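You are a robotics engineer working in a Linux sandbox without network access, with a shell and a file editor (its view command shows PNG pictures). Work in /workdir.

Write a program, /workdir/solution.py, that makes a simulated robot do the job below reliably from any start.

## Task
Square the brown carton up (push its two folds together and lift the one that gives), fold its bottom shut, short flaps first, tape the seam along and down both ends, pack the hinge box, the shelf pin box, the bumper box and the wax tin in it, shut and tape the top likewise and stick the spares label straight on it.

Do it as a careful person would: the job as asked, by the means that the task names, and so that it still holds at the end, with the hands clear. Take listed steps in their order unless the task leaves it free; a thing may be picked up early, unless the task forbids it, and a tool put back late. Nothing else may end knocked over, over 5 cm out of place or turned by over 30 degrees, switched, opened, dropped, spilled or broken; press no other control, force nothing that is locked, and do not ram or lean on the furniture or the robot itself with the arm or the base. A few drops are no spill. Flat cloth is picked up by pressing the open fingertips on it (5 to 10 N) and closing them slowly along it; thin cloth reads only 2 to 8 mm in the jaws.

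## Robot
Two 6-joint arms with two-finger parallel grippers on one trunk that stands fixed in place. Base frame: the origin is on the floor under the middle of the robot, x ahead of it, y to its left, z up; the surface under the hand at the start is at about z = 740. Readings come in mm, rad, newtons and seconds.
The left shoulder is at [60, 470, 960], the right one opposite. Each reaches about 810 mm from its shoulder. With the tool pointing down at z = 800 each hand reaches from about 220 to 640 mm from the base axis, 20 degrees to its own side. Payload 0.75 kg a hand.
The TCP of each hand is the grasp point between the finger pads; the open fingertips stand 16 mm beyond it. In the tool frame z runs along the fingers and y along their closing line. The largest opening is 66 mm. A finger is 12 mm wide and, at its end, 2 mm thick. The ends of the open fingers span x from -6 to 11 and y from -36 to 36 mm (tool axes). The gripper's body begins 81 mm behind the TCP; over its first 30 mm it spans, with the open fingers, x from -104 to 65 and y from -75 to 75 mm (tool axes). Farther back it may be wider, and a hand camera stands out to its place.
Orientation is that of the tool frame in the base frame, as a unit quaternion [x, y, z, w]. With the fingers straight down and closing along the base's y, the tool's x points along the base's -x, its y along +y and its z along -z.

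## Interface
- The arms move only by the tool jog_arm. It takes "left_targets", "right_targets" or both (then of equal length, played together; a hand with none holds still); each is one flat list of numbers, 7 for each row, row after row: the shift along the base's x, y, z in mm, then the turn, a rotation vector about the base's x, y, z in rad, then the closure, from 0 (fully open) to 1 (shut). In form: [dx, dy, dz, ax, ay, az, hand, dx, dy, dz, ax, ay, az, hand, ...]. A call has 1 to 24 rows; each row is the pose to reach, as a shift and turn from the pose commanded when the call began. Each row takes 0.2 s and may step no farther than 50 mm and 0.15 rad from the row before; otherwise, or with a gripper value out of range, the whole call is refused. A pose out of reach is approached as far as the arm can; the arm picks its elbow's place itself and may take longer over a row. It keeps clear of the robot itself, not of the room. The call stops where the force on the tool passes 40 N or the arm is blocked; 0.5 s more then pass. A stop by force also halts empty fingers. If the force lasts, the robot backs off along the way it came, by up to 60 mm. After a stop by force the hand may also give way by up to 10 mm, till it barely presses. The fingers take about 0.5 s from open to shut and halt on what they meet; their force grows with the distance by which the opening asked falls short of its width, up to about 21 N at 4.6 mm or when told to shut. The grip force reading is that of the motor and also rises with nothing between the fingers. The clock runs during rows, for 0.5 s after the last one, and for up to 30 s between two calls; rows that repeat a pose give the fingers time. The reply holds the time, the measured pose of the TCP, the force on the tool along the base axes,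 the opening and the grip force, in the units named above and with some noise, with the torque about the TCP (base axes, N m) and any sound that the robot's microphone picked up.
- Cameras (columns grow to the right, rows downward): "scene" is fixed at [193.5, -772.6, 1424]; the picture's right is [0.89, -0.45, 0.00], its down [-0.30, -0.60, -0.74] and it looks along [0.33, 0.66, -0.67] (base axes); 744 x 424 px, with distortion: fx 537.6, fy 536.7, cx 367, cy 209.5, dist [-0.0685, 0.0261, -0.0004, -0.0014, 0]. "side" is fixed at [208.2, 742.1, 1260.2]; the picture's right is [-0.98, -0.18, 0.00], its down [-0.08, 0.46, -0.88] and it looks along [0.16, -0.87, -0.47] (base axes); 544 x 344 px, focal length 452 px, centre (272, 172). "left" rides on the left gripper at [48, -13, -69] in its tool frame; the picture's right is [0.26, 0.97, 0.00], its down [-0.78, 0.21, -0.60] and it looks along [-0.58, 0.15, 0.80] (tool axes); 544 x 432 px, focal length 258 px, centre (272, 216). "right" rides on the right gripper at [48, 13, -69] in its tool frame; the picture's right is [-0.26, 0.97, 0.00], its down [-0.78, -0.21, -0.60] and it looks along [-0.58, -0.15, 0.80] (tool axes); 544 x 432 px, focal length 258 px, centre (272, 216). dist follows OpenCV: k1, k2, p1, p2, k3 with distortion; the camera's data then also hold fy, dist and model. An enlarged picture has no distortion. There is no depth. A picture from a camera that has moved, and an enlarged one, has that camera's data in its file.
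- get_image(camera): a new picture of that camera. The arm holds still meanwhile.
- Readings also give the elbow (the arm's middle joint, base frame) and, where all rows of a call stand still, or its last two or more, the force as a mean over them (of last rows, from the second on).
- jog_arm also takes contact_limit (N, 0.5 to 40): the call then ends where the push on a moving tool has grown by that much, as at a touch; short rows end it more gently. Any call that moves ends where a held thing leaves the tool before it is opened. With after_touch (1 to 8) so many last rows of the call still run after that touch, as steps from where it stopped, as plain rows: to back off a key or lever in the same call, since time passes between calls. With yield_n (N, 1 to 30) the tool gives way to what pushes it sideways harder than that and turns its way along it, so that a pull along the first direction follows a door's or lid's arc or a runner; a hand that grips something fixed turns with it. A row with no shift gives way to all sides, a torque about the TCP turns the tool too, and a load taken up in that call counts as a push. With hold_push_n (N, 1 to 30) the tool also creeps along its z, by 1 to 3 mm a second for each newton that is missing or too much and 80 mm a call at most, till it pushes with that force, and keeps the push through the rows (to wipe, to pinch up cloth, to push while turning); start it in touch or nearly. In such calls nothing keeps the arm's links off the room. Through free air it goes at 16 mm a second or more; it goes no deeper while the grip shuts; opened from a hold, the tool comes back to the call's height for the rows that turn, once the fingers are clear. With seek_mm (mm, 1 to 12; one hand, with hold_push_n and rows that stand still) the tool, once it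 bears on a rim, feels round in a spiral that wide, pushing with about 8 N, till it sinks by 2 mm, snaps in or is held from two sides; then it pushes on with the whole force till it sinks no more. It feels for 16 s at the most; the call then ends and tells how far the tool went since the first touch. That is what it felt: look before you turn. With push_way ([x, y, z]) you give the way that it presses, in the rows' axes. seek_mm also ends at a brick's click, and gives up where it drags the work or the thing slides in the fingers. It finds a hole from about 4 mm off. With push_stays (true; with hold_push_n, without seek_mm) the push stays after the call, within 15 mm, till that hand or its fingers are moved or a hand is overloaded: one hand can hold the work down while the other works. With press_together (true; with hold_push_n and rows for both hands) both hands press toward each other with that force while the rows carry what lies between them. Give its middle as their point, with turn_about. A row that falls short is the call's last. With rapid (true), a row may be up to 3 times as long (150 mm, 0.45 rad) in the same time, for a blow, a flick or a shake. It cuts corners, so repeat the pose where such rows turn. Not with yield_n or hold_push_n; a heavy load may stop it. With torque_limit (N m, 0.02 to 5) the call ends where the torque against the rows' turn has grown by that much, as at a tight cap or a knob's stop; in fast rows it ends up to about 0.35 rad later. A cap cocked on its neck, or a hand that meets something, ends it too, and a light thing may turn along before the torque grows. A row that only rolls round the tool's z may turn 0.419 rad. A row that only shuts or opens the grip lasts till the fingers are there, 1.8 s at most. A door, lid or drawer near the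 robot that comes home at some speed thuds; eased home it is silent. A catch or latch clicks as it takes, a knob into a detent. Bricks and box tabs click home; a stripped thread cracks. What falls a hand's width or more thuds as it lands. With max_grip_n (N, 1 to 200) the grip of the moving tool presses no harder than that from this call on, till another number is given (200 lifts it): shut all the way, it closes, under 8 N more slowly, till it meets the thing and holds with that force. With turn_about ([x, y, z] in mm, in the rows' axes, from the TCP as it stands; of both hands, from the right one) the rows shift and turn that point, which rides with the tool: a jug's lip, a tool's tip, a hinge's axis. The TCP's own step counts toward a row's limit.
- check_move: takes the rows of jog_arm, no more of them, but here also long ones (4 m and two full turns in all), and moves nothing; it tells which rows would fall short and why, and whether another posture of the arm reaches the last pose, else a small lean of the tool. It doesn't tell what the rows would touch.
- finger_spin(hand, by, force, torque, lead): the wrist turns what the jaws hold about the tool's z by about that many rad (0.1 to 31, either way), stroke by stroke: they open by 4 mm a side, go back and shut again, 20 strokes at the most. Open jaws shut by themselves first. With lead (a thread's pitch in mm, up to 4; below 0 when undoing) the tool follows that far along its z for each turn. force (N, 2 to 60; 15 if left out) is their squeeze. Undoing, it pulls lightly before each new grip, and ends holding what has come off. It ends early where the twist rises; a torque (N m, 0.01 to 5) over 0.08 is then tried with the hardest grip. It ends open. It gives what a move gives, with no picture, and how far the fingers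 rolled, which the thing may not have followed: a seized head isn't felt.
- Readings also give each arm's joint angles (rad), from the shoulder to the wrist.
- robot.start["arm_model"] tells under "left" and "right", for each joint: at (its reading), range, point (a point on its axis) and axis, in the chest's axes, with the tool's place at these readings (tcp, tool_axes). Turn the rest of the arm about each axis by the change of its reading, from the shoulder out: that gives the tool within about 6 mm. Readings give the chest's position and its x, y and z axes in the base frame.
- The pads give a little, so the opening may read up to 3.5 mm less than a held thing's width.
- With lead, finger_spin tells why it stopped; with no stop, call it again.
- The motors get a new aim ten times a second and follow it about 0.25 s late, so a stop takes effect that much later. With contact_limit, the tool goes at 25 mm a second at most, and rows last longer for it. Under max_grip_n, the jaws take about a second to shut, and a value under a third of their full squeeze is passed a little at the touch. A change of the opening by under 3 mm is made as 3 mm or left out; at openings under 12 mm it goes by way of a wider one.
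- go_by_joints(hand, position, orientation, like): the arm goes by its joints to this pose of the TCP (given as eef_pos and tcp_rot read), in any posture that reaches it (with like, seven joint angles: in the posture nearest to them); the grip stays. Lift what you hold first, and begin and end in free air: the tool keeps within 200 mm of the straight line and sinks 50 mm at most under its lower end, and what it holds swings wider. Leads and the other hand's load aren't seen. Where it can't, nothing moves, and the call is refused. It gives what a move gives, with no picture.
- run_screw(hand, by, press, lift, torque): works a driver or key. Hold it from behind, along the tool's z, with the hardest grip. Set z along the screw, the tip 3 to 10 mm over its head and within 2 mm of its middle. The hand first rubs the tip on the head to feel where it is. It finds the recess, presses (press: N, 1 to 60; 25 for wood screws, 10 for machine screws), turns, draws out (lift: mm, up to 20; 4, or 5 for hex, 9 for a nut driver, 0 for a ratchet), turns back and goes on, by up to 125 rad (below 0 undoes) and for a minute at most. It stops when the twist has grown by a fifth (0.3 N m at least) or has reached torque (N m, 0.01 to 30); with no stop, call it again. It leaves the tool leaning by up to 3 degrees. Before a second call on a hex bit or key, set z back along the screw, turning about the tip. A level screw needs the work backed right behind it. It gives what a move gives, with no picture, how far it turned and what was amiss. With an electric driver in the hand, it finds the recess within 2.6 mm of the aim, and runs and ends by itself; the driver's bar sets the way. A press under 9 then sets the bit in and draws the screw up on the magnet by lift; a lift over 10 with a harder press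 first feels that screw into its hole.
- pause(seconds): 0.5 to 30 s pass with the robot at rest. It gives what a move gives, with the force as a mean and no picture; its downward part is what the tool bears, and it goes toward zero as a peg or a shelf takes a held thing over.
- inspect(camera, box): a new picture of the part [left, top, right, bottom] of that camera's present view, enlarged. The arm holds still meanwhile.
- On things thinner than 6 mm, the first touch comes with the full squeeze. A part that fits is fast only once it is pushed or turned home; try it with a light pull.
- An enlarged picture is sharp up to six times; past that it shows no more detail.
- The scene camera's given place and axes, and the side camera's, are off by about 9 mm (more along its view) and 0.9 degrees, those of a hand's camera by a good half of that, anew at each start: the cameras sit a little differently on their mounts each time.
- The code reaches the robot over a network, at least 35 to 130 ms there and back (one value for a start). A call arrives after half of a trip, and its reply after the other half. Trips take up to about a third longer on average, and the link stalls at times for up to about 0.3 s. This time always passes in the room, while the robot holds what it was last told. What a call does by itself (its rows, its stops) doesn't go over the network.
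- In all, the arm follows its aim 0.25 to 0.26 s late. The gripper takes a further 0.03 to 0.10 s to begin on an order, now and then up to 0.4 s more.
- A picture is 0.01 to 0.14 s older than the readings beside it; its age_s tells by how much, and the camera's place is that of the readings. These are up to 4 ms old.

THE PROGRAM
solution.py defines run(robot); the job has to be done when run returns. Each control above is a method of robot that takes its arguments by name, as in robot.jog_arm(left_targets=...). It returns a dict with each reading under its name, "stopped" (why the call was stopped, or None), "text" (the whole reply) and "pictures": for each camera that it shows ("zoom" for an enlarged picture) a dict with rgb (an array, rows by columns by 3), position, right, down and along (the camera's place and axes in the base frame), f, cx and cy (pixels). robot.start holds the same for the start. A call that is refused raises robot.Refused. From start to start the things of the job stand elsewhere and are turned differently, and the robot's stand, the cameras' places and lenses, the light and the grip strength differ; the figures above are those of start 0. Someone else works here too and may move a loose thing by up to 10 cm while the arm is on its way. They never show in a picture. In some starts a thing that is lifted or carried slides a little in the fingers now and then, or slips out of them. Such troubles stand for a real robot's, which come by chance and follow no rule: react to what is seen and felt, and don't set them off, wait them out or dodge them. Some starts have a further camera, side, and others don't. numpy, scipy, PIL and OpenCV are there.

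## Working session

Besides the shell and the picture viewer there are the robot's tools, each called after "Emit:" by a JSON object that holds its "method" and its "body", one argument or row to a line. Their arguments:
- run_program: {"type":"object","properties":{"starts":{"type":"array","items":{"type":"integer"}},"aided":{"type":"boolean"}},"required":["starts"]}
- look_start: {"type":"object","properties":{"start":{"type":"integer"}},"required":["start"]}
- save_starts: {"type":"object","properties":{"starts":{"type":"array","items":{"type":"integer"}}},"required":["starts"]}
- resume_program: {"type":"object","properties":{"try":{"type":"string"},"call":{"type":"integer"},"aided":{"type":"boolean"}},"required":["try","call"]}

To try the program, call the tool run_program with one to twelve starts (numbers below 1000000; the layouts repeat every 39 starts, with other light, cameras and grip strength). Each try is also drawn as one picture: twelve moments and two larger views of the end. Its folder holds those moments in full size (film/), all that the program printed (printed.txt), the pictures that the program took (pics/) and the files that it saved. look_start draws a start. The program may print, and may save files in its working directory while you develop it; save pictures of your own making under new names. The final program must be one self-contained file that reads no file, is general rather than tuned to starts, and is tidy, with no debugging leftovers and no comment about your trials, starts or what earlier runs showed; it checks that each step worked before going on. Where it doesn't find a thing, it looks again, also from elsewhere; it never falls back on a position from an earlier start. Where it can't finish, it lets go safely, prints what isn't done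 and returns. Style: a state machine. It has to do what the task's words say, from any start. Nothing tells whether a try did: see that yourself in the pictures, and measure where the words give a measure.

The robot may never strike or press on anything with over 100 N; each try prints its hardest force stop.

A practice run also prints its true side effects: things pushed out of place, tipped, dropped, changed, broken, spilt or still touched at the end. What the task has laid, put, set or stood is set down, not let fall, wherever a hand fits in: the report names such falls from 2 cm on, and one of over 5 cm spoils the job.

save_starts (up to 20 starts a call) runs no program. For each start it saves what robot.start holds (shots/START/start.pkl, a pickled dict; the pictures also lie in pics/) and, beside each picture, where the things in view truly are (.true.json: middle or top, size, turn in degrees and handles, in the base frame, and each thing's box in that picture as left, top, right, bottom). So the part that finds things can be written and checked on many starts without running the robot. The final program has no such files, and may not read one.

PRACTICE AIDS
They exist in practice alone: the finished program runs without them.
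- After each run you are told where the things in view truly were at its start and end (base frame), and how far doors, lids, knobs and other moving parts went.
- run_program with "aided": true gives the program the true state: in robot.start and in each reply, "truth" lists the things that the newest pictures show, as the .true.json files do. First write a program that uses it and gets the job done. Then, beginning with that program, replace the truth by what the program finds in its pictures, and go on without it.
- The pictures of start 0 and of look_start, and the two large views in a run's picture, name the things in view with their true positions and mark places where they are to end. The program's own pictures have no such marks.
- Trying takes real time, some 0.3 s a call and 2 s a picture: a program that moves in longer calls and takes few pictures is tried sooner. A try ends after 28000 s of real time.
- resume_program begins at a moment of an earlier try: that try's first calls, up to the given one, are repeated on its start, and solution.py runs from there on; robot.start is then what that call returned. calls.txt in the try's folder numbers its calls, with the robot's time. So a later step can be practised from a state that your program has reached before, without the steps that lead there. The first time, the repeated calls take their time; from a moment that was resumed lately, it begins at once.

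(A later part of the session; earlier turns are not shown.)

```bash
cd /workdir && cat src/c_world.py src/d_worker.py
```

```text
# --------------------------------------------------------------------- world

class Box(namedtuple("Box", "centre axes half")):
    SIGNS = corners((-1, 1), (-1, 1), (-1, 1))

    @classmethod
    def spanning(cls, *spans):
        low, high = np.array(spans, float).T
        return cls((low + high) / 2, np.eye(3), (high - low) / 2)

    def moved(self, p, R):
        return Box(p + R @ self.centre, R @ self.axes, self.half)

    def points(self, pitch=None):
        """The corners, or points all over the faces."""
        signs = self.SIGNS
        if pitch:
            signs = corners(*[np.linspace(-1, 1, 2 + int(2 * h / pitch)) for h in self.half])
            signs = signs[np.abs(signs).max(1) == 1]
        return self.centre + (signs * self.half) @ self.axes.T


def distances(points, boxes):
    """How far each point is from the nearest box, up to 80 mm; below zero inside one."""
    nearest = np.full(points.shape[:-1], 80.0)
    cloud = points.reshape(-1, 3)
    low, high = cloud.min(0) - 80, cloud.max(0) + 80
    for box in boxes:
        extent = np.abs(box.axes) @ box.half
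        if (box.centre + extent < low).any() or (box.centre - extent > high).any():
            continue
        out = np.abs((points - box.centre) @ box.axes) - box.half
        nearest = np.minimum(nearest, np.linalg.norm(np.maximum(out, 0), axis=-1) + np.minimum(out.max(-1), 0))
    return nearest


TRUNK = Box.spanning((-200, 184), (-560, 560), (0, 833))
TOP = Box.spanning((100, 1000), (-1200, 600), (0, TABLE))
HAND_BODY = np.vstack([Box.spanning(*spans).points(22) for spans in (
    ((-35, 35), (-75, 75), (-97, -72)), ((38, 64), (-34, 34), (-94, -68)),
    ((-115, -40), (-21, 21), (-132, -88)), ((-38, 38), (-38, 38), (-180, -97)))])


def finger_points(opening):
    """Points on the fingers, in the tool frame."""
    return np.array([(x, side * (opening / 2 + y), z) for side in (1, -1) for z in np.linspace(16, -60, 7)
                     for x in (-3 - 0.36 * (16 - z), 10 + 0.16 * (16 - z)) for y in (0, 3 + 0.36 * (16 - z))])


class Table:
    """The outline of the table top."""

    def __init__(self, views):
        grid = level_grid(np.arange(188, 900, 4.0), np.arange(-900, 620, 4.0), TABLE)
        votes = sum(view.from_above(np.maximum(view.evidence(("table",)), 0), grid) for view in views)
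        mask = cv2.morphologyEx((votes > 0.9).astype(np.uint8), cv2.MORPH_OPEN, np.ones((5, 5)))
        _, labels, stats, _ = cv2.connectedComponentsWithStats(mask)
        cells = grid[(mask > 0) & (stats[labels, cv2.CC_STAT_AREA] > 400)]
        if len(cells) < 3000:
            raise Failure("the table was not found")
        self.outline = cv2.convexHull(cells[:, :2].astype(np.float32))[:, 0].astype(float)
        self.top = np.insert(self.outline, 2, TABLE, axis=1)
        self.front = np.arange(188, 400.0)[np.argmax(self.inside(corners(np.arange(188, 400), (-150,))) > 0)]

    def inside(self, points):
        """How far points lie inside the outline."""
        sides = np.roll(self.outline, -1, 0) - self.outline
        normals = sides[:, ::-1] * (-1, 1) / np.linalg.norm(sides, axis=1, keepdims=True)
        return (points[..., :2] @ normals.T - (self.outline * normals).sum(1)).min(-1)


class Thing:
    """A rigid thing that stands on the table: what shows of it in which colours, and the room it takes."""

    def __init__(self, name, solids, colours, bulk, yaws, area):
        self.name, self.solids, self.colours, self.bulk, self.yaws = name, solids, colours, bulk, yaws
        self.area = np.array(area, float).T
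        self.place, self.foot = None, TABLE

    def pose(self, place=None):
        """Where it is, or how it would stand on the table at a place."""
        x, y, yaw = self.place if place is None else place
        return vec(x, y, self.foot if place is None else TABLE), rz(yaw)

    def boxes(self, place=None):
        return [box.moved(*self.pose(place)) for box in self.bulk]

    def shape(self, x, y, yaw):
        return placed(self.solids, x, y, yaw, self.foot)

    def refit(self, views, starts=None):
        """Take the place over that these views show near the known one, if they show the thing well."""
        place, quality = fit(views, self.shape, self.colours, starts or [self.place], (5, 5, 6 * (len(self.yaws) > 1)))
        if quality > 0.45:
            self.place = place
        return quality > 0.45

    def search(self, views, table, near=None):
        """Find the thing anywhere in its part of the table, or so near to where it was."""
        low, high = (self.place[:2] - near, self.place[:2] + near) if near else self.area

        def region(points):
            return (table.inside(points) > 0) & ((points >= low) & (points <= high)).all(-1)

        self.foot = TABLE
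        return self.refit(views, likely_places(views, self.solids, self.colours, self.yaws, region))


class Good(Thing):
    """One of the things to pack; its long side is its x."""

    def __init__(self, name, colour, length, width, height, is_round=False):
        self.size, self.is_round = vec(length, width, height), is_round
        box = Box(EZ * height / 2, np.eye(3), self.size / 2 - vec(2, 2, 0) * is_round)
        solid = drum(0, 0, width / 2, (0, height)) if is_round else box.points()
        super().__init__(name, [solid], ((colour,), ("white",)), [box], [0] if is_round else range(0, 180, 15),
                         ((180, 720), (-330, 600)))


class Feeder(Thing):
    """The block from which the label stands out toward the robot."""

    def __init__(self):
        super().__init__("label feeder", [corners((-59, 59), (-60, 60), (0, 73))], (("dark",), ("white",)),
                         [Box.spanning((-59, 59), (-60, 60), (0, 75)), Box.spanning((-92, -55), (-46, 46), (66, 84))],
                         range(-45, 46, 15), ((440, 760), (-160, 320)))

    def refit(self, views, starts=None):
        found = super().refit(views, starts)
        if found:
            self.place[2] = wrap(self.place[2] - 4, 90) + 4  # its outline is square
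        return found


class Label(Thing):
    """The label. Its x points away from the end by which it is taken."""

    HEIGHT = 75.0  # on the feeder

    def __init__(self):
        super().__init__("label", [corners((-57, 57), (-38, 38), (self.HEIGHT,))], (("white",), ("dark",)), [],
                         range(-45, 46, 15), ((400, 760), (-160, 320)))
        self.hold = None  # the pose of the holding hand in its frame
        self.stuck = False

    def refit_hold(self, views, hand):
        """Take over how the label sits in the jaws of a hand with this pose; False if it is not there."""
        def pinch(x, y, yaw):
            return vec(x - 44, y, 0) + rz(yaw) @ vec(44, 0, 0), rz(yaw)

        def shape(x, y, yaw, droop):
            p, R = held(held(hand, inverse(self.hold)), pinch(x, y, yaw))
            bends = np.radians(droop * vec(0, 0.5, 0.85, 1))
            spine = np.cumsum([vec(-57, 0, 0), *(vec(13, 34, 34, 33) * [np.cos(bends), 0 * bends, -np.sin(bends)]).T], axis=0)
            return [p + (spine[i:i + 2, None] + np.outer((-38, 38), EY)).reshape(-1, 3) @ R.T for i in range(4)]

        values, quality = fit(views, shape, self.colours, corners((0,), (0,), (0,), (0, 15, 30)), (4, 4, 4, 6))
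        self.debug = values, quality
        if quality > 0.45:
            self.hold = held(inverse(pinch(*values[:3])), self.hold)
        return quality > 0.45


class Flat(Thing):
    """The carton before it is squared up; its two folds lie at the ends of its y."""

    def __init__(self):
        wedge = np.vstack([corners((-135, 135), (204,), (0, 7)), corners((-135, 135), (35, -204), (3, 13.5))])
        super().__init__("flat carton", [wedge], (("card",), ("dark",)), [Box.spanning((-137, 137), (-206, 206), (0, 14))],
                         range(-54, 55, 6), ((260, 660), (-520, 60)))


class Gun(Thing):
    """The tape gun. It lies on its side, with its x from the handle to the roller."""

    HANDLE = corners((-149, -23.5), (-28.5, -7.5), (14, 44))
    ROLL = (37.5, 9)
    GRIP, ROLLER, NOSE = vec(-52, -18, 26), vec(141.5, -50.5, 29), vec(153.5, -50.5, 0)
    HOLD = vec(-58, -18, 17, 49)

    def __init__(self):
        bulk = [Box.spanning((-153, -20), (-30, -7), (0, 46)), Box.spanning((-30, 154), (-63, -10), (0, 58)),
                *(Box(vec(*self.ROLL, 29), rz(a), vec(54, 22, 29)) for a in range(0, 180, 45))]
        super().__init__("tape gun", [self.HANDLE, drum(*self.ROLL, 36.5, (54,))], (("red",), ()), bulk,
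                         range(0, 360, 10), ((220, 720), (-800, -250)))
        self.home, self.astray = None, False  # astray: the robot has left it elsewhere than at its home
        self.hold = None  # while it is held: where the jaws are on it, and how far it has swung down in them

    def hand(self, hold=None):
        """The pose of the holding hand in the gun's frame."""
        *point, swing = self.hold if hold is None else hold
        return vec(*point), ry(-swing) @ rz(180) @ DOWN

    def refit_hold(self, view):
        """Take over how the gun sits in the jaws from the holding hand's view, if that shows it well."""
        handle, both = view.evidence(("red",), ("dark",)), view.evidence(("red", "tape"), ("dark", "card"))
        roll = drum(*self.ROLL, 54, (5, 53))

        def shape(hold):
            p, R = held(view.arm.pose(view.q), inverse(self.hand(hold)))
            return [p + points @ R.T for points in (self.HANDLE, roll)]

        def score(hold):
            return view.total(shape(hold)[:1], handle) + view.total(shape(hold), both)

        starts = [(*self.hold[:3], swing) for swing in (self.hold[3], 20, 40, 60)]
        hold = climb(score, max(starts, key=score), (4, 1, 4, 4), 6)[0]
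        if view.total(shape(hold)[:1], handle) > 0.6 * view.total(shape(hold)[:1], np.abs(handle)) + 500:
            self.hold = hold


class Carton:
    """The carton as four walls and eight flaps.

    Its frame lies in the middle of the walls, y along the long ones and z toward the end that is worked on.
    Lying, that end faces the robot. Flap angles run from 0, in line with the wall, to 90, shut."""

    HALF = vec(87, 122, 50.5)  # to the middle of the board
    BOARD, FLAP, SHORT_HINGE = 3.5, 85.0, 46.0
    COLOURS = (("card",), ("dark", "tape"))
    PIECES = ([(-124, z) for z in (-41, -26, -11)] + [(y, 0) for y in range(-110, 111, 20)]
              + [(124, z) for z in (-11, -26, -41)])

    def __init__(self):
        self.place = None
        self.lying, self.floored = True, False  # floored: the other end is shut
        self.shear = 90.0  # the angle between the walls
        self.short, self.long = np.zeros(2), np.zeros(2)  # left and right; far and near

    def pose(self, place=None, shear=None):
        x, y, yaw = self.place if place is None else place
        if self.lying:
            return vec(x, y, TABLE + 2 + 87 * np.sin(np.radians(shear or self.shear))), rz(yaw) @ ry(-90)
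        return vec(x, y, TABLE + (52.5 if self.floored else 136)), rz(yaw)

    def point(self, x, y, z):
        p, R = self.pose()
        return p + R @ vec(x, y, z)

    def boxes(self, place=None, shear=None, flaps=None):
        across = rz((shear or self.shear) - 90)[:, 0]
        upper = [*self.long, *self.short] if flaps is None else flaps
        walls = [(s * 87 * across, s * EY, 122, 50.5) for s in (1, -1)]
        walls += [(s * 122 * EY, -s * across, 87, self.SHORT_HINGE) for s in (1, -1)]
        boxes = []
        for (middle, along, reach, hinge), angle in zip(walls, np.radians(upper)):
            out = np.cross(along, EZ)
            boxes.append(Box(middle, np.column_stack([along, EZ, out]), vec(reach + 1, 50.5, 1.75)))
            for end, bend in ((1, angle), (-1, np.pi / 2 * self.floored)):
                way = end * np.cos(bend) * EZ - np.sin(bend) * out
                boxes.append(Box(middle + end * hinge * EZ + way * self.FLAP / 2,
                                 np.column_stack([along, way, np.cross(along, way)]), vec(reach - 2, self.FLAP / 2, 1.75)))
        pose = self.pose(place, shear)
        return [box.moved(*pose) for box in boxes]

    def taped(self, views, end=1):
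        """For each piece of the tape's way over an end, from the right wall over the seam to the left wall:
        whether it looks warmer than the card on both sides of it."""
        axes, marks = self.pose()[1], np.zeros(len(self.PIECES), bool)
        for view in views:
            warmth, shown = view.tones()[..., 0], (~view.hidden).astype(np.float32)
            for i, (y, z) in enumerate(self.PIECES):
                normal, along = (np.sign(y) * axes[:, 1], axes[:, 2]) if z else (end * axes[:, 2], axes[:, 1])
                patch = self.point(0, y, end * (52.5 + z)) + corners((-12, 12), (-3, 3)) @ [axes[:, 0], along]
                patches = [[patch + x * axes[:, 0]] for x in (0, -45, 45)]
                areas = [view.total(solids, shown) for solids in patches]
                if unit(view.at - patch[0]) @ normal > 0.3 and min(areas[0], max(areas[1:])) > 8:
                    middle, *sides = (view.total(solids, warmth * shown) / area for solids, area in zip(patches, areas) if area > 8)
                    marks[i] |= middle - np.mean(sides) > 0.11 and middle - max(sides) > 0.05
        return marks

    def refit(self, views, table):
        """Take over the state near the known one that these views show best.

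        Returns how well it accounts for all the card that they show, up to 1."""
        def shape(*values, short=None):
            values = np.clip(values, *limits)
            return [box.points() for box in self.boxes(values[:3], values[3], [*values[4:], *(self.short if short is None else short)])]

        def cover(solids):
            return sum(view.total(solids, image) for view, image in zip(views, images))

        images = [view.evidence(*self.COLOURS) * view.paint([table.top]) for view in views]
        squaring = self.lying and not self.floored
        limits = ((0, -999, self.place[2] - 40, 2 if squaring else 70, -75, -75), (999, 999, self.place[2] + 40, 112, 90, 90))
        starts = [(*(self.place + shift), shear, *self.long) for shift in corners(*[(0, -40, 40, -80, 80)] * 2, (0,))
                  for shear in (self.shear, *[15, 50, 85] * squaring)] + [(*self.place, self.shear, *self.long * 0.6)]
        steps = (8, 8, 4, 4 * (not self.floored), *[8 * (not self.lying)] * 2)
        values = np.clip(fit(views, shape, self.COLOURS, starts, steps, 5, table.top, vec(0, 0, 0, 5, 10, 10))[0], *limits)
        self.place, self.shear, self.long = values[:3], values[3], values[4:]
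        if not self.lying:
            self.place[2] = wrap(self.place[2] + 45, 180) - 45
        if self.long[0] < 70:  # while it is open, the near flap shows only its edge or reaches out beyond the table
            self.long[1] = self.long[0]
        for i in range(2 * (not self.lying and self.long[0] < 30)):
            options = [np.where(np.arange(2) == i, angle, self.short) for angle in (0, 30, 60)]
            gains = [cover(shape(*values, short=short)) - cover(shape(*values)) for short in options]
            self.gains = [*getattr(self, 'gains', [])[-1:], np.round(gains)]
            if max(gains) > 400:
                self.short = options[np.argmax(gains)]
        around = [drum(*self.place[:2], 230, (TABLE, TABLE + 200))]
        return cover(shape(*values)) / max(sum(view.total(around, np.maximum(image, 0)) for view, image in zip(views, images)), 2000)


def level(arms, points, things):
    """Turn and shift both calibrations so that points seen on the tops of things get their known heights."""
    middle, rows, misses = vec(420, -100, TABLE), [], []
    for thing in things:
        p, R = thing.pose()
        local, solid = (points - p) @ R, thing.solids[0]
        top = np.interp(local[:, 1], (35, 204), (13.5, 7)) if isinstance(thing, Flat) else solid[:, 2].max()
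        miss = top - local[:, 2]
        on = (np.abs(local[:, :2]) < solid[:, :2].max(0) - 6).all(1) & (np.abs(miss) < 8)
        for side in (local[:, 1] > 0, local[:, 1] <= 0):
            if (on & side).sum() >= 10:
                x, y = points[on & side, :2].mean(0) - middle[:2]
                rows.append((1, y, -x))
                misses.append(np.median(miss[on & side]))
    priors = np.diag([1 / 4, 1 / 0.006, 1 / 0.006])
    lift, *tilt = np.linalg.lstsq(np.vstack([*rows, priors]), [*misses, 0, 0, 0], rcond=None)[0]
    for arm in arms:
        arm.errors[6:9] += lift * EZ + np.cross([*tilt, 0], arm.shoulder - middle)
        arm.errors[9:11] += tilt


# ------------------------------------------------------- moving among things

class Worker(Rig):
    """The robot with what it knows of the things around it."""

    PARK = vec(0, -0.1, 1.5, 0, 1.75, 0)

    def __init__(self, robot):
        super().__init__(robot)
        self.things = []

    def obstacles(self, *without):
        return [TRUNK, *(box for thing in self.things if thing.place is not None and thing not in without
                         for box in thing.boxes())]

    def other_arm(self, hand):
        arm = self.arms[LEFT if hand == RIGHT else RIGHT]
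        return [Box.spanning((-115, 65), (-75, 75), (-240, -60)).moved(*arm.pose()),
                Box.spanning((-25, 20), (-50, 50), (-60, 16)).moved(*arm.pose())]

    def clearance(self, hand, Q, boxes, grip=None):
        """For each posture: how far the hand, its load and the forearm stay from boxes, and the hand's body from the table."""
        arm = self.arms[hand]
        local = np.vstack([arm.carried, finger_points(66 * (1 - (arm.grip if grip is None else grip))), HAND_BODY])
        hands, forearms = [], []
        for q in Q:
            p, R = arm.pose(q)
            hands.append(p + local @ R.T)
            forearms.append(np.linspace(*arm.chain(q + arm.errors[:6])[2][2:4], 7))
        hands = np.array(hands)
        return np.min([distances(hands, boxes).min(1), distances(np.array(forearms), boxes).min(1) - 45,
                       hands[:, -len(HAND_BODY):, 2].min(1) - TABLE], axis=0)

    def rate(self, hand, way, boxes=(), grip=None, start=None):
        """The best joint track along a way, and a mark: 1 is comfortable, 0 is the limit of what can be done."""
        arm, poses = self.arms[hand], dense(way)
        best = -9.0, None
        for q in arm.solutions(*poses[0]) if start is None else [start]:
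            Q = arm.track(poses, q)
            mark = min(arm.margin(Q) / 0.15, 1)
            if mark > 0 and boxes:
                mark = min(mark, self.clearance(hand, Q, boxes, grip).min() / 10)
            mark -= 0.01 * np.abs(q - arm.q).sum()
            if mark > best[0]:
                best = mark, Q
        return best

    def choose(self, options, ways_of, boxes=(), grip=None):
        """The first option that is comfortable for all hands that it gives a way, else the best; and the postures to begin in."""
        best = -0.1, None, None
        for option in options:
            mark, postures = 1, {}
            for h, way in ways_of(option).items():
                own, Q = self.rate(h, way, boxes, grip)
                mark = min(mark, own)
                if mark <= best[0]:
                    break
                postures[h] = Q[0]
            else:
                best = mark, option, postures
            if mark > 0.85:
                break
        if best[2] is None:
            raise Failure("the hands find no way to do this step")
        return best[1:]

    def raised(self, hand, q, height):
        """A posture above this one, drawn toward the shoulder as far as the reach demands."""
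        arm = self.arms[hand]
        p, R = arm.pose(q)
        for back in (0, 40, 80, 120):
            Q = arm.track(dense([(p, R), (p + height * EZ + back * unit((arm.shoulder - p) * (1, 1, 0)), R)]), q)
            if arm.margin(Q) > 0:
                return Q[-1]
        return q

    def route(self, hand, goal):
        """Postures that lead to a goal clear of everything."""
        arm, boxes = self.arms[hand], [TOP, *self.obstacles(), *self.other_arm(hand)]
        wanted = min(22, self.clearance(hand, [arm.q, goal], boxes).min() - 2)
        best = -np.inf, None
        for up, down, via in ((0, 0, 0), (0, 80, 0), (80, 0, 0), (80, 80, 0), (0, 160, 0), (160, 0, 0), (160, 160, 0),
                              (0, 0, 1), (100, 100, 1), (240, 240, 0), (200, 200, 1)):
            route = [*[self.raised(hand, arm.q, up)] * (up > 0), *[self.PARK] * via,
                     *[self.raised(hand, goal, down)] * (down > 0), goal]
            room = self.clearance(hand, arm.between([arm.q, *route]), boxes).min()
            if room >= wanted:
                return route
            best = max(best, (room, route), key=lambda item: item[0])
        if best[0] < min(0, wanted - 5):
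            raise Failure(f"the {hand} arm finds no free way")
        return best[1]

    def travel(self, goals, grip=None):
        """Bring the arms into postures through free air."""
        for h in goals:
            if grip is not None:
                self.arms[h].grip = grip
        if goals:
            self.sweep({h: self.route(h, q) for h, q in goals.items()})

    def view(self, hand):
        return View(self.arms[hand], self.robot.get_image(camera=hand)["pictures"][hand], self.opening(hand))

    def look(self, target, distance, sights):
        """Pictures of a target; each hand takes the first of its sights (azimuth, tilt) that it can."""
        goals = {}
        for h, options in sights.items():
            options = itertools.product(options, (distance, 0.85 * distance, 1.15 * distance), (0, 180, 90, -90))
            goals |= self.choose(options, lambda o: {h: [eye(target, o[1], *o[0], o[2])]},
                                 [TOP, *self.obstacles(), *self.other_arm(h)], 0)[1]
        self.travel(goals, 0)
        return [self.view(h) for h in sights]

    def park(self, *hands):
        self.travel({h: self.PARK for h in hands if np.abs(self.arms[h].q - self.PARK).max() > 0.1})

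    def withdraw(self, hand):
        """Take a hand straight up, if it is down among the things."""
        arm = self.arms[hand]
        height = TABLE + 260 - arm.pose()[0][2]
        if height > 0:
            self.lift_off({hand: []})
            self.move({hand: [arm.pose(self.raised(hand, arm.q, min(height, 130)))]}, 20)

    def heard(self, sound):
        return sum(line.count(sound) for line in self.reply["text"].splitlines() if line.startswith("heard"))

    def wait(self, seconds):
        self.read(self.robot.pause(seconds=seconds))
```

```bash
cd /workdir && cat src/e_prepare.py src/g_close.py
```

```text
# ------------------------------------------------------------ getting ready

class Preparing(Worker):
    """The states that find the things and make room for the carton."""

    SURVEY = {  # postures that show the table from many sides
        LEFT: ((0.75, 0.19, 1.22, 0.4, 1.49, 0.61), (-0.1, 0.23, 2.28, 1.41, 1.31, -0.13),
               (0.34, 0.32, 1.9, 1.64, 0.67, 1.56), (1.36, -0.31, 2.4, -0.98, 0.89, 0.16),
               (1.35, 0.79, 0.96, -0.97, 0.92, 2.54), (1, 0.91, 0.7, -0.27, 0.77, 1.64),
               (1.32, 0.79, 0.99, -0.76, 1.37, 0.74), (0.8, 0.68, 0.88, -0.1, 1.52, -0.93),
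               (1.6, 0.86, 0.84, -1.1, 1.68, -2.26), (0.53, 0.13, 1.25, 0.3, 1.77, 0.52)),
        RIGHT: ((0.34, -0.04, 1.48, 0.4, 1.7, 0.28), (-0.42, 0.42, 1.91, 1.5, 1.22, 1.64),
                (0.16, -0.16, 2.52, 1.86, 0.82, 0.3), (0.66, -0.15, 2.5, 1.8, 0.48, -0.72),
                (0.64, 0.06, 2.13, 0.64, 0.36, -1.66), (1.14, 0.82, 0.76, -0.55, 1.58, 0.76),
                (1.31, 0.86, 0.92, -1.05, 1.89, -0.25), (1.28, 0.84, 0.9, -1.21, 1.63, -2.04),
                (1.03, 0.83, 0.79, -0.67, 1.3, -2.56), (-0.06, -0.06, 1.47, 0.05, 1.88, -0.06))}

    def __init__(self, robot):
        super().__init__(robot)
        self.flat, self.carton, self.feeder, self.label, self.gun = Flat(), Carton(), Feeder(), Label(), Gun()
        self.goods = [Good("hinge box", "blue", 100, 52, 40), Good("wax tin", "yellow", 54, 54, 34, True),
                      Good("shelf pin box", "red", 70, 45, 30), Good("bumper box", "green", 75, 48, 25)]
        self.things = [self.flat, self.carton, self.feeder, self.gun, *self.goods]
        self.views, self.points, self.table = [], None, None
        self.failures, self.progress = Counter(), None
        self.tape = np.zeros(len(Carton.PIECES), bool)
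        self.pressed = np.zeros(len(Carton.PIECES))  # from 2 on, a piece counts as taped even if it does not look so
        self.former = None  # the carton as it was before it was turned
        self.packed = []
        self.carrying = None  # the hand, the good, the hold, and where the good was taken
        self.lost = None  # a thing that is not where it should be
        self.bench = self.station = None  # where the carton is squared up, and where it stands to be shut

    def calibrate(self):
        """Look at the table from many postures, and work the errors of the arms out."""
        self.park(*HANDS)
        change = len(self.views) * vec(0.003, -0.002, 0, 0, 0, 0.003)
        for h in HANDS:
            for q in self.SURVEY[h]:
                self.sweep({h: [vec(*q) + change]})
                self.views.append(self.view(h))
            self.sweep({h: [self.PARK]})
        self.points = calibrate(self.views)
        for h, arm in self.arms.items():
            arm.table_tone = table_tone([view for view in self.views if view.arm is arm])
        return self.survey

    def survey(self):
        self.table = Table(self.views)
        overviews = [self.views[i] for i in (0, 9, -10, -1)]
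        things = [self.flat, self.feeder, self.gun, *self.goods]
        for thing in things:
            if not (thing.search(overviews, self.table) or thing.search(self.views, self.table)):
                self.find(thing)
        level(self.arms.values(), self.points, [self.flat, self.feeder, *self.goods])
        for view in self.views:
            view.settle()
        self.table = Table(self.views)
        for thing in things:
            thing.refit(overviews)
        self.views = []
        return self.lay_out

    def find(self, thing):
        """Look for a thing about where it was last, and then all over the table, from one place after another."""
        if thing.place is not None:
            target = thing.pose()[0]
            for h, tilts in itertools.product(HANDS if target[1] > -100 else HANDS[::-1], ((15, 25, 35), (40, 50))):
                azimuth = heading(self.arms[h].shoulder - target)
                self.make_way(h)
                with suppress(Failure):
                    views = self.look(target, 340, {h: [(azimuth + a, tilt) for tilt in tilts for a in (0, 35, -35)]})
                    if thing.search(views, self.table, near=280):
                        return
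        for i in (0, 9, 5, 6):
            views = []
            for h in HANDS:
                self.make_way(h)
                with suppress(Failure):
                    self.travel({h: vec(*self.SURVEY[h][i])}, 0)
                    views.append(self.view(h))
            if views and any(thing.search(part, self.table) for part in (views, views[:1], views[1:])):
                return
        raise Failure(f"the {thing.name} is not to be found")

    def confirm(self, thing, view, within=20):
        """Bring a thing's place up to date from a close view; False if it has moved."""
        before = thing.place
        if not (thing.refit([view]) or thing.search([view], self.table, near=130)):
            self.lost = thing
            raise Failure(f"the {thing.name} is not where it was")
        if thing in self.goods and self.flat.place is not None:
            on_flat = distances(thing.boxes()[0].points(20), self.flat.boxes()).min() < -2
            thing.foot = TABLE + 11 * on_flat
            thing.refit([view])
        return np.linalg.norm((thing.place - before)[:2]) < within and abs(wrap(thing.place[2] - before[2], 180)) < within

    def reach(self, hand, thing, way):
        """Lower the open hand round a thing, after a last look that it is still there. way() gives the poses."""
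        self.place({hand: way()[1]}, 1.5)
        high = way()[0]
        if not self.confirm(thing, self.view(hand), 9):
            self.move({hand: [high]})
            raise Failure(f"the {thing.name} has been moved")
        _, above, grasp = way()[:3]
        self.place({hand: above}, 1.5, 1)
        self.move({hand: [blend(above, grasp, 0.3)]}, 15)
        self.move({hand: [grasp]}, 15, contact_limit=14)
        if apart(self.pose(hand), grasp)[0] > 9:
            raise Failure(f"the fingers do not get round the {thing.name}")
        if apart(self.pose(hand), grasp)[0] > 2.5:
            self.move({hand: [grasp]})

    # Moving the goods

    def holds(self, good):
        """Poses of the hand in a good's frame, the upright ones first."""
        for pitch, roll in ((0, 0), (17, 0), (-17, 0), (30, 0), (-27, 0), (43, 0), (17, 12), (17, -12), (35, 12), (35, -12)):
            for yaw in range(0, 360, 30 if good.is_round else 180):
                R = rz(yaw) @ rx(roll) @ lean(-EX, pitch)
                lowest = (finger_points(good.size[1]) @ R.T)[:, 2].min()
                yield max(good.size[2] - 12, 5 - lowest) * EZ, R

    def approach(self, good, hold, place=None):
        grasp = held(good.pose(place), hold)
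        return [shifted(grasp, 130 * unit(EZ - grasp[1][:, 2])), shifted(grasp, 44 * EZ), grasp]

    def take(self, hand, good, hold):
        """Grip a good that the hand hovers over."""
        arm = self.arms[hand]
        arm.grip = 0
        self.reach(hand, good, lambda: self.approach(good, hold))
        self.grip({hand: 1}, max_grip_n=16)
        if not self.has(hand, good):
            raise Failure(f"the {good.name} is not in the grip")
        arm.load, arm.carried = 1.2 * EZ, (good.bulk[0].points(25) - hold[0]) @ hold[1]
        self.carrying, good.place, good.foot = (hand, good, hold, good.place), None, TABLE

    def has(self, hand, good):
        return -5 < self.opening(hand) - good.size[1] < 5

    def carry(self, way, step, **options):
        """Move the hand that holds a good, and make sure that it still does."""
        hand, good, *_ = self.carrying
        self.move({hand: way}, step, **options)
        if not self.has(hand, good):
            raise Failure(f"the {good.name} has slipped out of the grip")

    def let_go(self, place, way):
        """Open the hand on its good, which stands at a place, and draw it back along a way."""
        hand, good, *_ = self.carrying
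        self.arms[hand].unload()
        self.carrying, good.place = None, vec(*place)
        self.move({hand: [self.arms[hand].aim]}, free=False)
        self.grip({hand: closure(good.size[1] + 10)}, max_grip_n=200)
        self.move({hand: way}, step=25)

    def carriage(self, good, hold, place, height):
        """The way from where a good is to a place on the table."""
        start, end = held(good.pose(), hold), held(good.pose(place), hold)
        return [start, shifted(start, height * EZ), shifted(end, height * EZ), end]

    def plan_transfer(self, hand, good, places):
        """A hold, a place and a carrying height that bring a good to the first of these places that works."""
        arm, boxes = self.arms[hand], self.obstacles(good, self.flat)
        best = 0, None
        for hold in self.holds(good):
            mark, Q = self.rate(hand, self.approach(good, hold), boxes, 0)
            if mark <= best[0]:
                continue
            for place in places:
                way = self.carriage(good, hold, place, 0)
                path = np.linspace(good.bulk[0].moved(*good.pose()).points(25), good.boxes(place)[0].points(25), 12)
                height = next(z for z in (12, 28, 52, 88) if z == 88 or distances(path + z * EZ, self.obstacles(good)).min() > 8)
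                way = self.carriage(good, hold, place, height)
                both = min(mark, self.rate(hand, way, boxes, closure(good.size[1] + 12), Q[-1])[0])
                if both > best[0]:
                    best = both, (hold, place, height, Q[0])
                if both > min(0.8, mark - 0.1):
                    break
            if best[0] > 0.7:
                break
        return best[1]

    def transfer(self, hand, good, places):
        """Move a good to one of these places; False if this hand cannot."""
        for _ in range(3):
            plan = self.plan_transfer(hand, good, places)
            if not plan:
                return False
            hold, place, height, q = plan
            self.make_way(hand)
            self.travel({hand: q}, 0)
            if self.confirm(good, self.view(hand)):
                break
        else:
            raise Failure(f"the {good.name} does not stay in its place")
        self.take(hand, good, hold)
        self.carry([shifted(self.arms[hand].aim, height * EZ), shifted(held(good.pose(place), hold), height * EZ)], 25)
        self.set_down(place)
        return True

    def set_down(self, place):
        hand, good, hold, _ = self.carrying
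        *away, down = self.approach(good, hold, place)
        self.place({hand: shifted(down, 7 * EZ)}, 2.5, 1, step=15)
        self.carry([shifted(down, -EZ)], 4, free=False)
        self.let_go(place, away[::-1])
        self.confirm(good, self.view(hand))

    def put_back(self):
        """Take the good that is being carried back to where it was."""
        hand, good, hold, origin = self.carrying
        self.withdraw(hand)
        self.travel(self.choose([0], lambda _: {hand: self.approach(good, hold, origin)})[1])
        self.carry(self.approach(good, hold, origin)[1:2], 25)
        self.set_down(origin)
        return self.assess

    def make_way(self, hand):
        """Get the other hand out of the way."""
        self.park(LEFT if hand == RIGHT else RIGHT)

    def free_places(self, good, xs, ys, yaws, room=()):
        """Places on the table where a good fits with room for the fingers, the nearest first."""
        boxes, found = [*self.obstacles(good), *room], []
        reach = good.bulk[0].points(25)
        for place in corners(xs, ys, yaws):
            p, R = good.pose(place)
            if (self.table.inside(p + 0.8 * reach @ R.T).min() > 0 and distances(p + reach @ R.T, boxes).min() > 10
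                    and distances(p + corners((-15, 15), (-good.size[1] / 2, good.size[1] / 2), (20,)) @ R.T, boxes).min() > 24):
                found.append(place)
        return sorted(found, key=lambda place: np.linalg.norm((place - good.place)[:2])
                      + 0.3 * abs(wrap(place[2] - good.place[2], 360)))

    def work_room(self):
        """The part of the table that the carton and the hands need."""
        fold = Box.spanning((-150, 150), (-206, 275), (0, 100))
        return [Box.spanning((0, self.station[0] + 175), (-500, 85), (TABLE, TABLE + 100)),
                *(fold.moved(*self.flat.pose(place)) for place in (self.flat.place, self.bench))]

    def clear(self):
        """Set the goods aside that are in the way."""
        room = self.work_room()
        crowding = [good for good in self.goods if distances(good.boxes()[0].points(15), room).min() < 0]
        if not crowding:
            return self.drag
        for good in sorted(crowding, key=lambda good: -good.place[1]):
            yaws = [good.place[2]] if good.is_round else range(0, 360, 30)
            places = self.free_places(good, np.arange(220, 500, 15), np.arange(110, 440, 15), yaws, room)
            if self.transfer(LEFT, good, places[:40]):
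                return self.clear
        for good in crowding:
            if self.transfer(RIGHT, good, self.free_places(good, np.arange(280, 400, 15), (0, 20, 40), range(0, 360, 30))):
                return self.clear
        raise Failure("no room is to be made for the carton")


# ------------------------------------------------------ folding the flaps shut

class Folding(Erecting):
    """The states that move the flaps of the end that is up."""

    def short_flap(self, hand, angle, slant, off=0):
        """The hand's pose as it bends its short flap to an angle, and the way that it pushes."""
        axes, cos, sin = self.carton.pose()[1], np.cos(np.radians(angle)), np.sin(np.radians(angle))
        side = SIDE[hand] * axes[:, 1]
        out = cos * side + sin * EZ
        tip = self.carton.point(0, SIDE[hand] * 122, 46) + 50 * (cos * EZ - sin * side) + (3 + off) * out
        R = lean(side, np.interp(angle, (0, 90, 150), (slant, 35, 16)))
        return tip_at(tip, R, np.interp(angle, (20, 60), (-6, 10))), -out

    def short_angle(self, hand):
        """How far the hand's fingertips have bent their short flap."""
        (p, R), (centre, axes) = self.pose(hand), self.carton.pose()
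        _, y, z = (p + R @ vec(10, 0, 16) - centre) @ axes
        return np.degrees(np.arctan2(122 - SIDE[hand] * y, z - 46)) + 3

    def fold_short(self):
        """Bend both short flaps so far in that they spring back to level."""
        wanted = 150 + 4 * self.failures["fold_long"]

        def ways(slant, angles=range(0, 160, 26)):
            return {h: [shifted(self.short_flap(h, 0, slant, 40)[0], 60 * EZ), self.short_flap(h, 0, slant, 14)[0],
                        *(self.short_flap(h, a, slant)[0] for a in angles)] for h in HANDS}

        def bend(start, end):
            steps = {h: [self.short_flap(h, a, slant) for a in np.linspace(start[h], end[h], 12)] for h in HANDS}
            self.move({h: [pose for pose, _ in steps[h][1:]] for h in HANDS}, 12,
                      {h: [3.5 * (end[h] > start[h]) * way for _, way in steps[h]] for h in HANDS})

        slant, postures = self.choose((50, 42, 58, 35), ways, self.obstacles(self.carton), 0.85)
        self.travel(postures, 0.85)
        self.place({h: way[1] for h, way in ways(slant).items()}, 3)
        ends = dict.fromkeys(HANDS, wanted + 3)
        bend(dict.fromkeys(HANDS, 0), ends)
        if min(map(self.short_angle, HANDS)) < wanted:
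            starts, ends = ends, {h: ends[h] + np.clip(wanted + 2 - self.short_angle(h), 0.1, 15) for h in HANDS}
            bend(starts, ends)
        reached = min(map(self.short_angle, HANDS))
        self.wait(10)
        bend(ends, dict.fromkeys(HANDS, 60))
        self.move({h: [shifted(self.arms[h].aim, SIDE[h] * 50 * EY + 70 * EZ)] for h in HANDS})
        if reached < wanted - 8:
            raise Failure("a short flap does not go in far enough")
        self.carton.short = vec(90, 90)
        return self.assess

    def long_flap(self, hand, angle, style, off=0):
        """The hand's pose as it bends its long flap to an angle, and the force that this takes."""
        far, slant, skew = style
        axes, t = self.carton.pose()[1], np.radians(angle)
        cos, sin, side = np.cos(t), np.sin(t), (1 if hand == far else -1) * axes[:, 0]
        reach, skew = np.interp(angle, (0, 60, 90), (74, 70, 62)), np.radians(np.interp(angle, (0, 45, 90), (skew, 20, 8)))
        if angle < 0:  # under the edge of a flap that leans out
            x, z = 94 - 85 * sin + off, 39.5 + 85 * cos
        else:
            x, z = 87 - reach * sin + (2 + off + 5 * cos) * cos, 50.5 + reach * cos + (2 + off) * sin
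        R = lean(np.sin(skew) * side + SIDE[hand] * np.cos(skew) * axes[:, 1], slant)
        force = np.interp(angle, (0, 60, 90), (3, 4, 9)) * (-cos * side - sin * EZ)
        return tip_at(self.carton.point(0, 0, z) + x * side, R, np.interp(angle, (20, 60), (3, 10))), force

    def flare(self):
        """Bend both long flaps out, so that a hand finds room in the mouth."""
        carton = self.carton
        angles = np.linspace(0, 85, 12)

        def at(h, style, angle, off=0, up=0):
            far, slant, y = style
            axes, cos, sin = carton.pose()[1], np.cos(np.radians(angle)), np.sin(np.radians(angle))
            side = (1 if h == far else -1) * axes[:, 0]
            inward = sin * EZ - cos * side
            tip = carton.point(0, SIDE[h] * y, 50.5 + up) + 87 * side + 68 * (sin * side + cos * EZ) + (2 + off + 6 * cos) * inward
            return tip_at(tip, lean(SIDE[h] * axes[:, 1], slant), np.interp(angle, (20, 60), (3, 10))), -3 * inward

        def ways(style):
            return {h: [at(h, style, 0, 14, 60)[0], at(h, style, 0, 14)[0], *(at(h, style, a)[0] for a in angles[::2]),
                        at(h, style, 85)[0]] for h in HANDS}

        styles = [(far, slant, y) for y in (10, 35) for slant in (35, 45, 25) for far in (RIGHT, LEFT)]
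        style, postures = self.choose(styles, ways, [*self.obstacles(carton), *carton.boxes()[6:]], 0.85)
        self.travel(postures, 0.85)
        self.place({h: way[1] for h, way in ways(style).items()}, 3)
        self.move({h: [at(h, style, a)[0] for a in angles] for h in HANDS}, 12,
                  {h: [ZERO, *(at(h, style, a)[1] for a in angles)] for h in HANDS})
        self.wait(10)
        self.move({h: [*(at(h, style, a)[0] for a in (70, 55, 40)), at(h, style, 35, 15, 60)[0]] for h in HANDS}, 15, free=False)
        carton.long = vec(-50, -50)
        return self.assess

    def on_seam(self, hand, x, y, z=0, roll=0, finger=0):
        """The hand's pose with its fingertips on the shut flaps; rolled, with only the one at this y of the tool."""
        axes = self.carton.pose()[1]
        return tip_at(self.carton.point(x, y, 52.5 + z), axes @ ry(roll) @ lean(SIDE[hand] * EY, 55), 10, finger)

    def fold_long(self):
        """Fold both long flaps down, and leave the left hand astride the seam."""
        first = min(self.carton.long.min() - 12, 0) if self.carton.long.min() < -8 else 0
        angles = np.linspace(first, 90, int((90 - first) / 7.5) + 1)

        def ways(style):
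            return {h: [shifted(self.long_flap(h, first, style, 20)[0], 60 * EZ), self.long_flap(h, first, style, 12)[0],
                        *(self.long_flap(h, a, style)[0] for a in (*angles[::3], 90))] for h in HANDS}

        styles = [(far, slant, skew) for skew in (28, 15) for slant in (55, 63, 45) for far in (RIGHT, LEFT)]
        style, postures = self.choose(styles, ways, self.obstacles(self.carton), 0.85)
        self.travel(postures, 0.85)
        self.place({h: way[1] for h, way in ways(style).items()}, 3)
        for part in (angles[angles < 48], angles[angles > 40]):
            steps = {h: [self.long_flap(h, a, style) for a in part] for h in HANDS}
            self.move({h: [pose for pose, _ in steps[h][1:]] for h in HANDS}, 12, {h: [force for _, force in steps[h]] for h in HANDS})
            if max(apart(self.pose(h), self.arms[h].aim)[0] for h in HANDS) > 24:
                self.move({h: [self.long_flap(h, a, style, 12)[0] for a in (min(part[-1] - 40, 45), 0)] for h in HANDS}, 12, free=False)
                self.carton.short = vec(75, 75)
                raise Failure("the long flaps jam")
        side = 1 if style[0] == RIGHT else -1
        self.move({LEFT: [self.on_seam(LEFT, -28 * side, 55, 0, -12 * side, -5 * side)], RIGHT: [self.on_seam(RIGHT, 28 * side, -30)]},
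                  12, {LEFT: -9 * EZ, RIGHT: -10 * EZ})
        for opening in (28, 46, 66):  # one finger keeps its flap down while the other passes over the seam
            self.arms[LEFT].grip = closure(opening)
            self.move({LEFT: [self.on_seam(LEFT, -33 * side, 55, 0, -12 * side, -opening / 2 * side)]}, 10, {LEFT: -9 * EZ})
        self.move({LEFT: [self.on_seam(LEFT, 0, 55)]}, 8, {LEFT: [-9 * EZ, -18 * EZ]})
        self.lift_off({RIGHT: [25 * EZ, vec(0, -100, 110)]}, 25)
        self.carton.long, self.tape[:], self.pressed[:] = vec(90, 90), False, 0
        return self.check_seam
```

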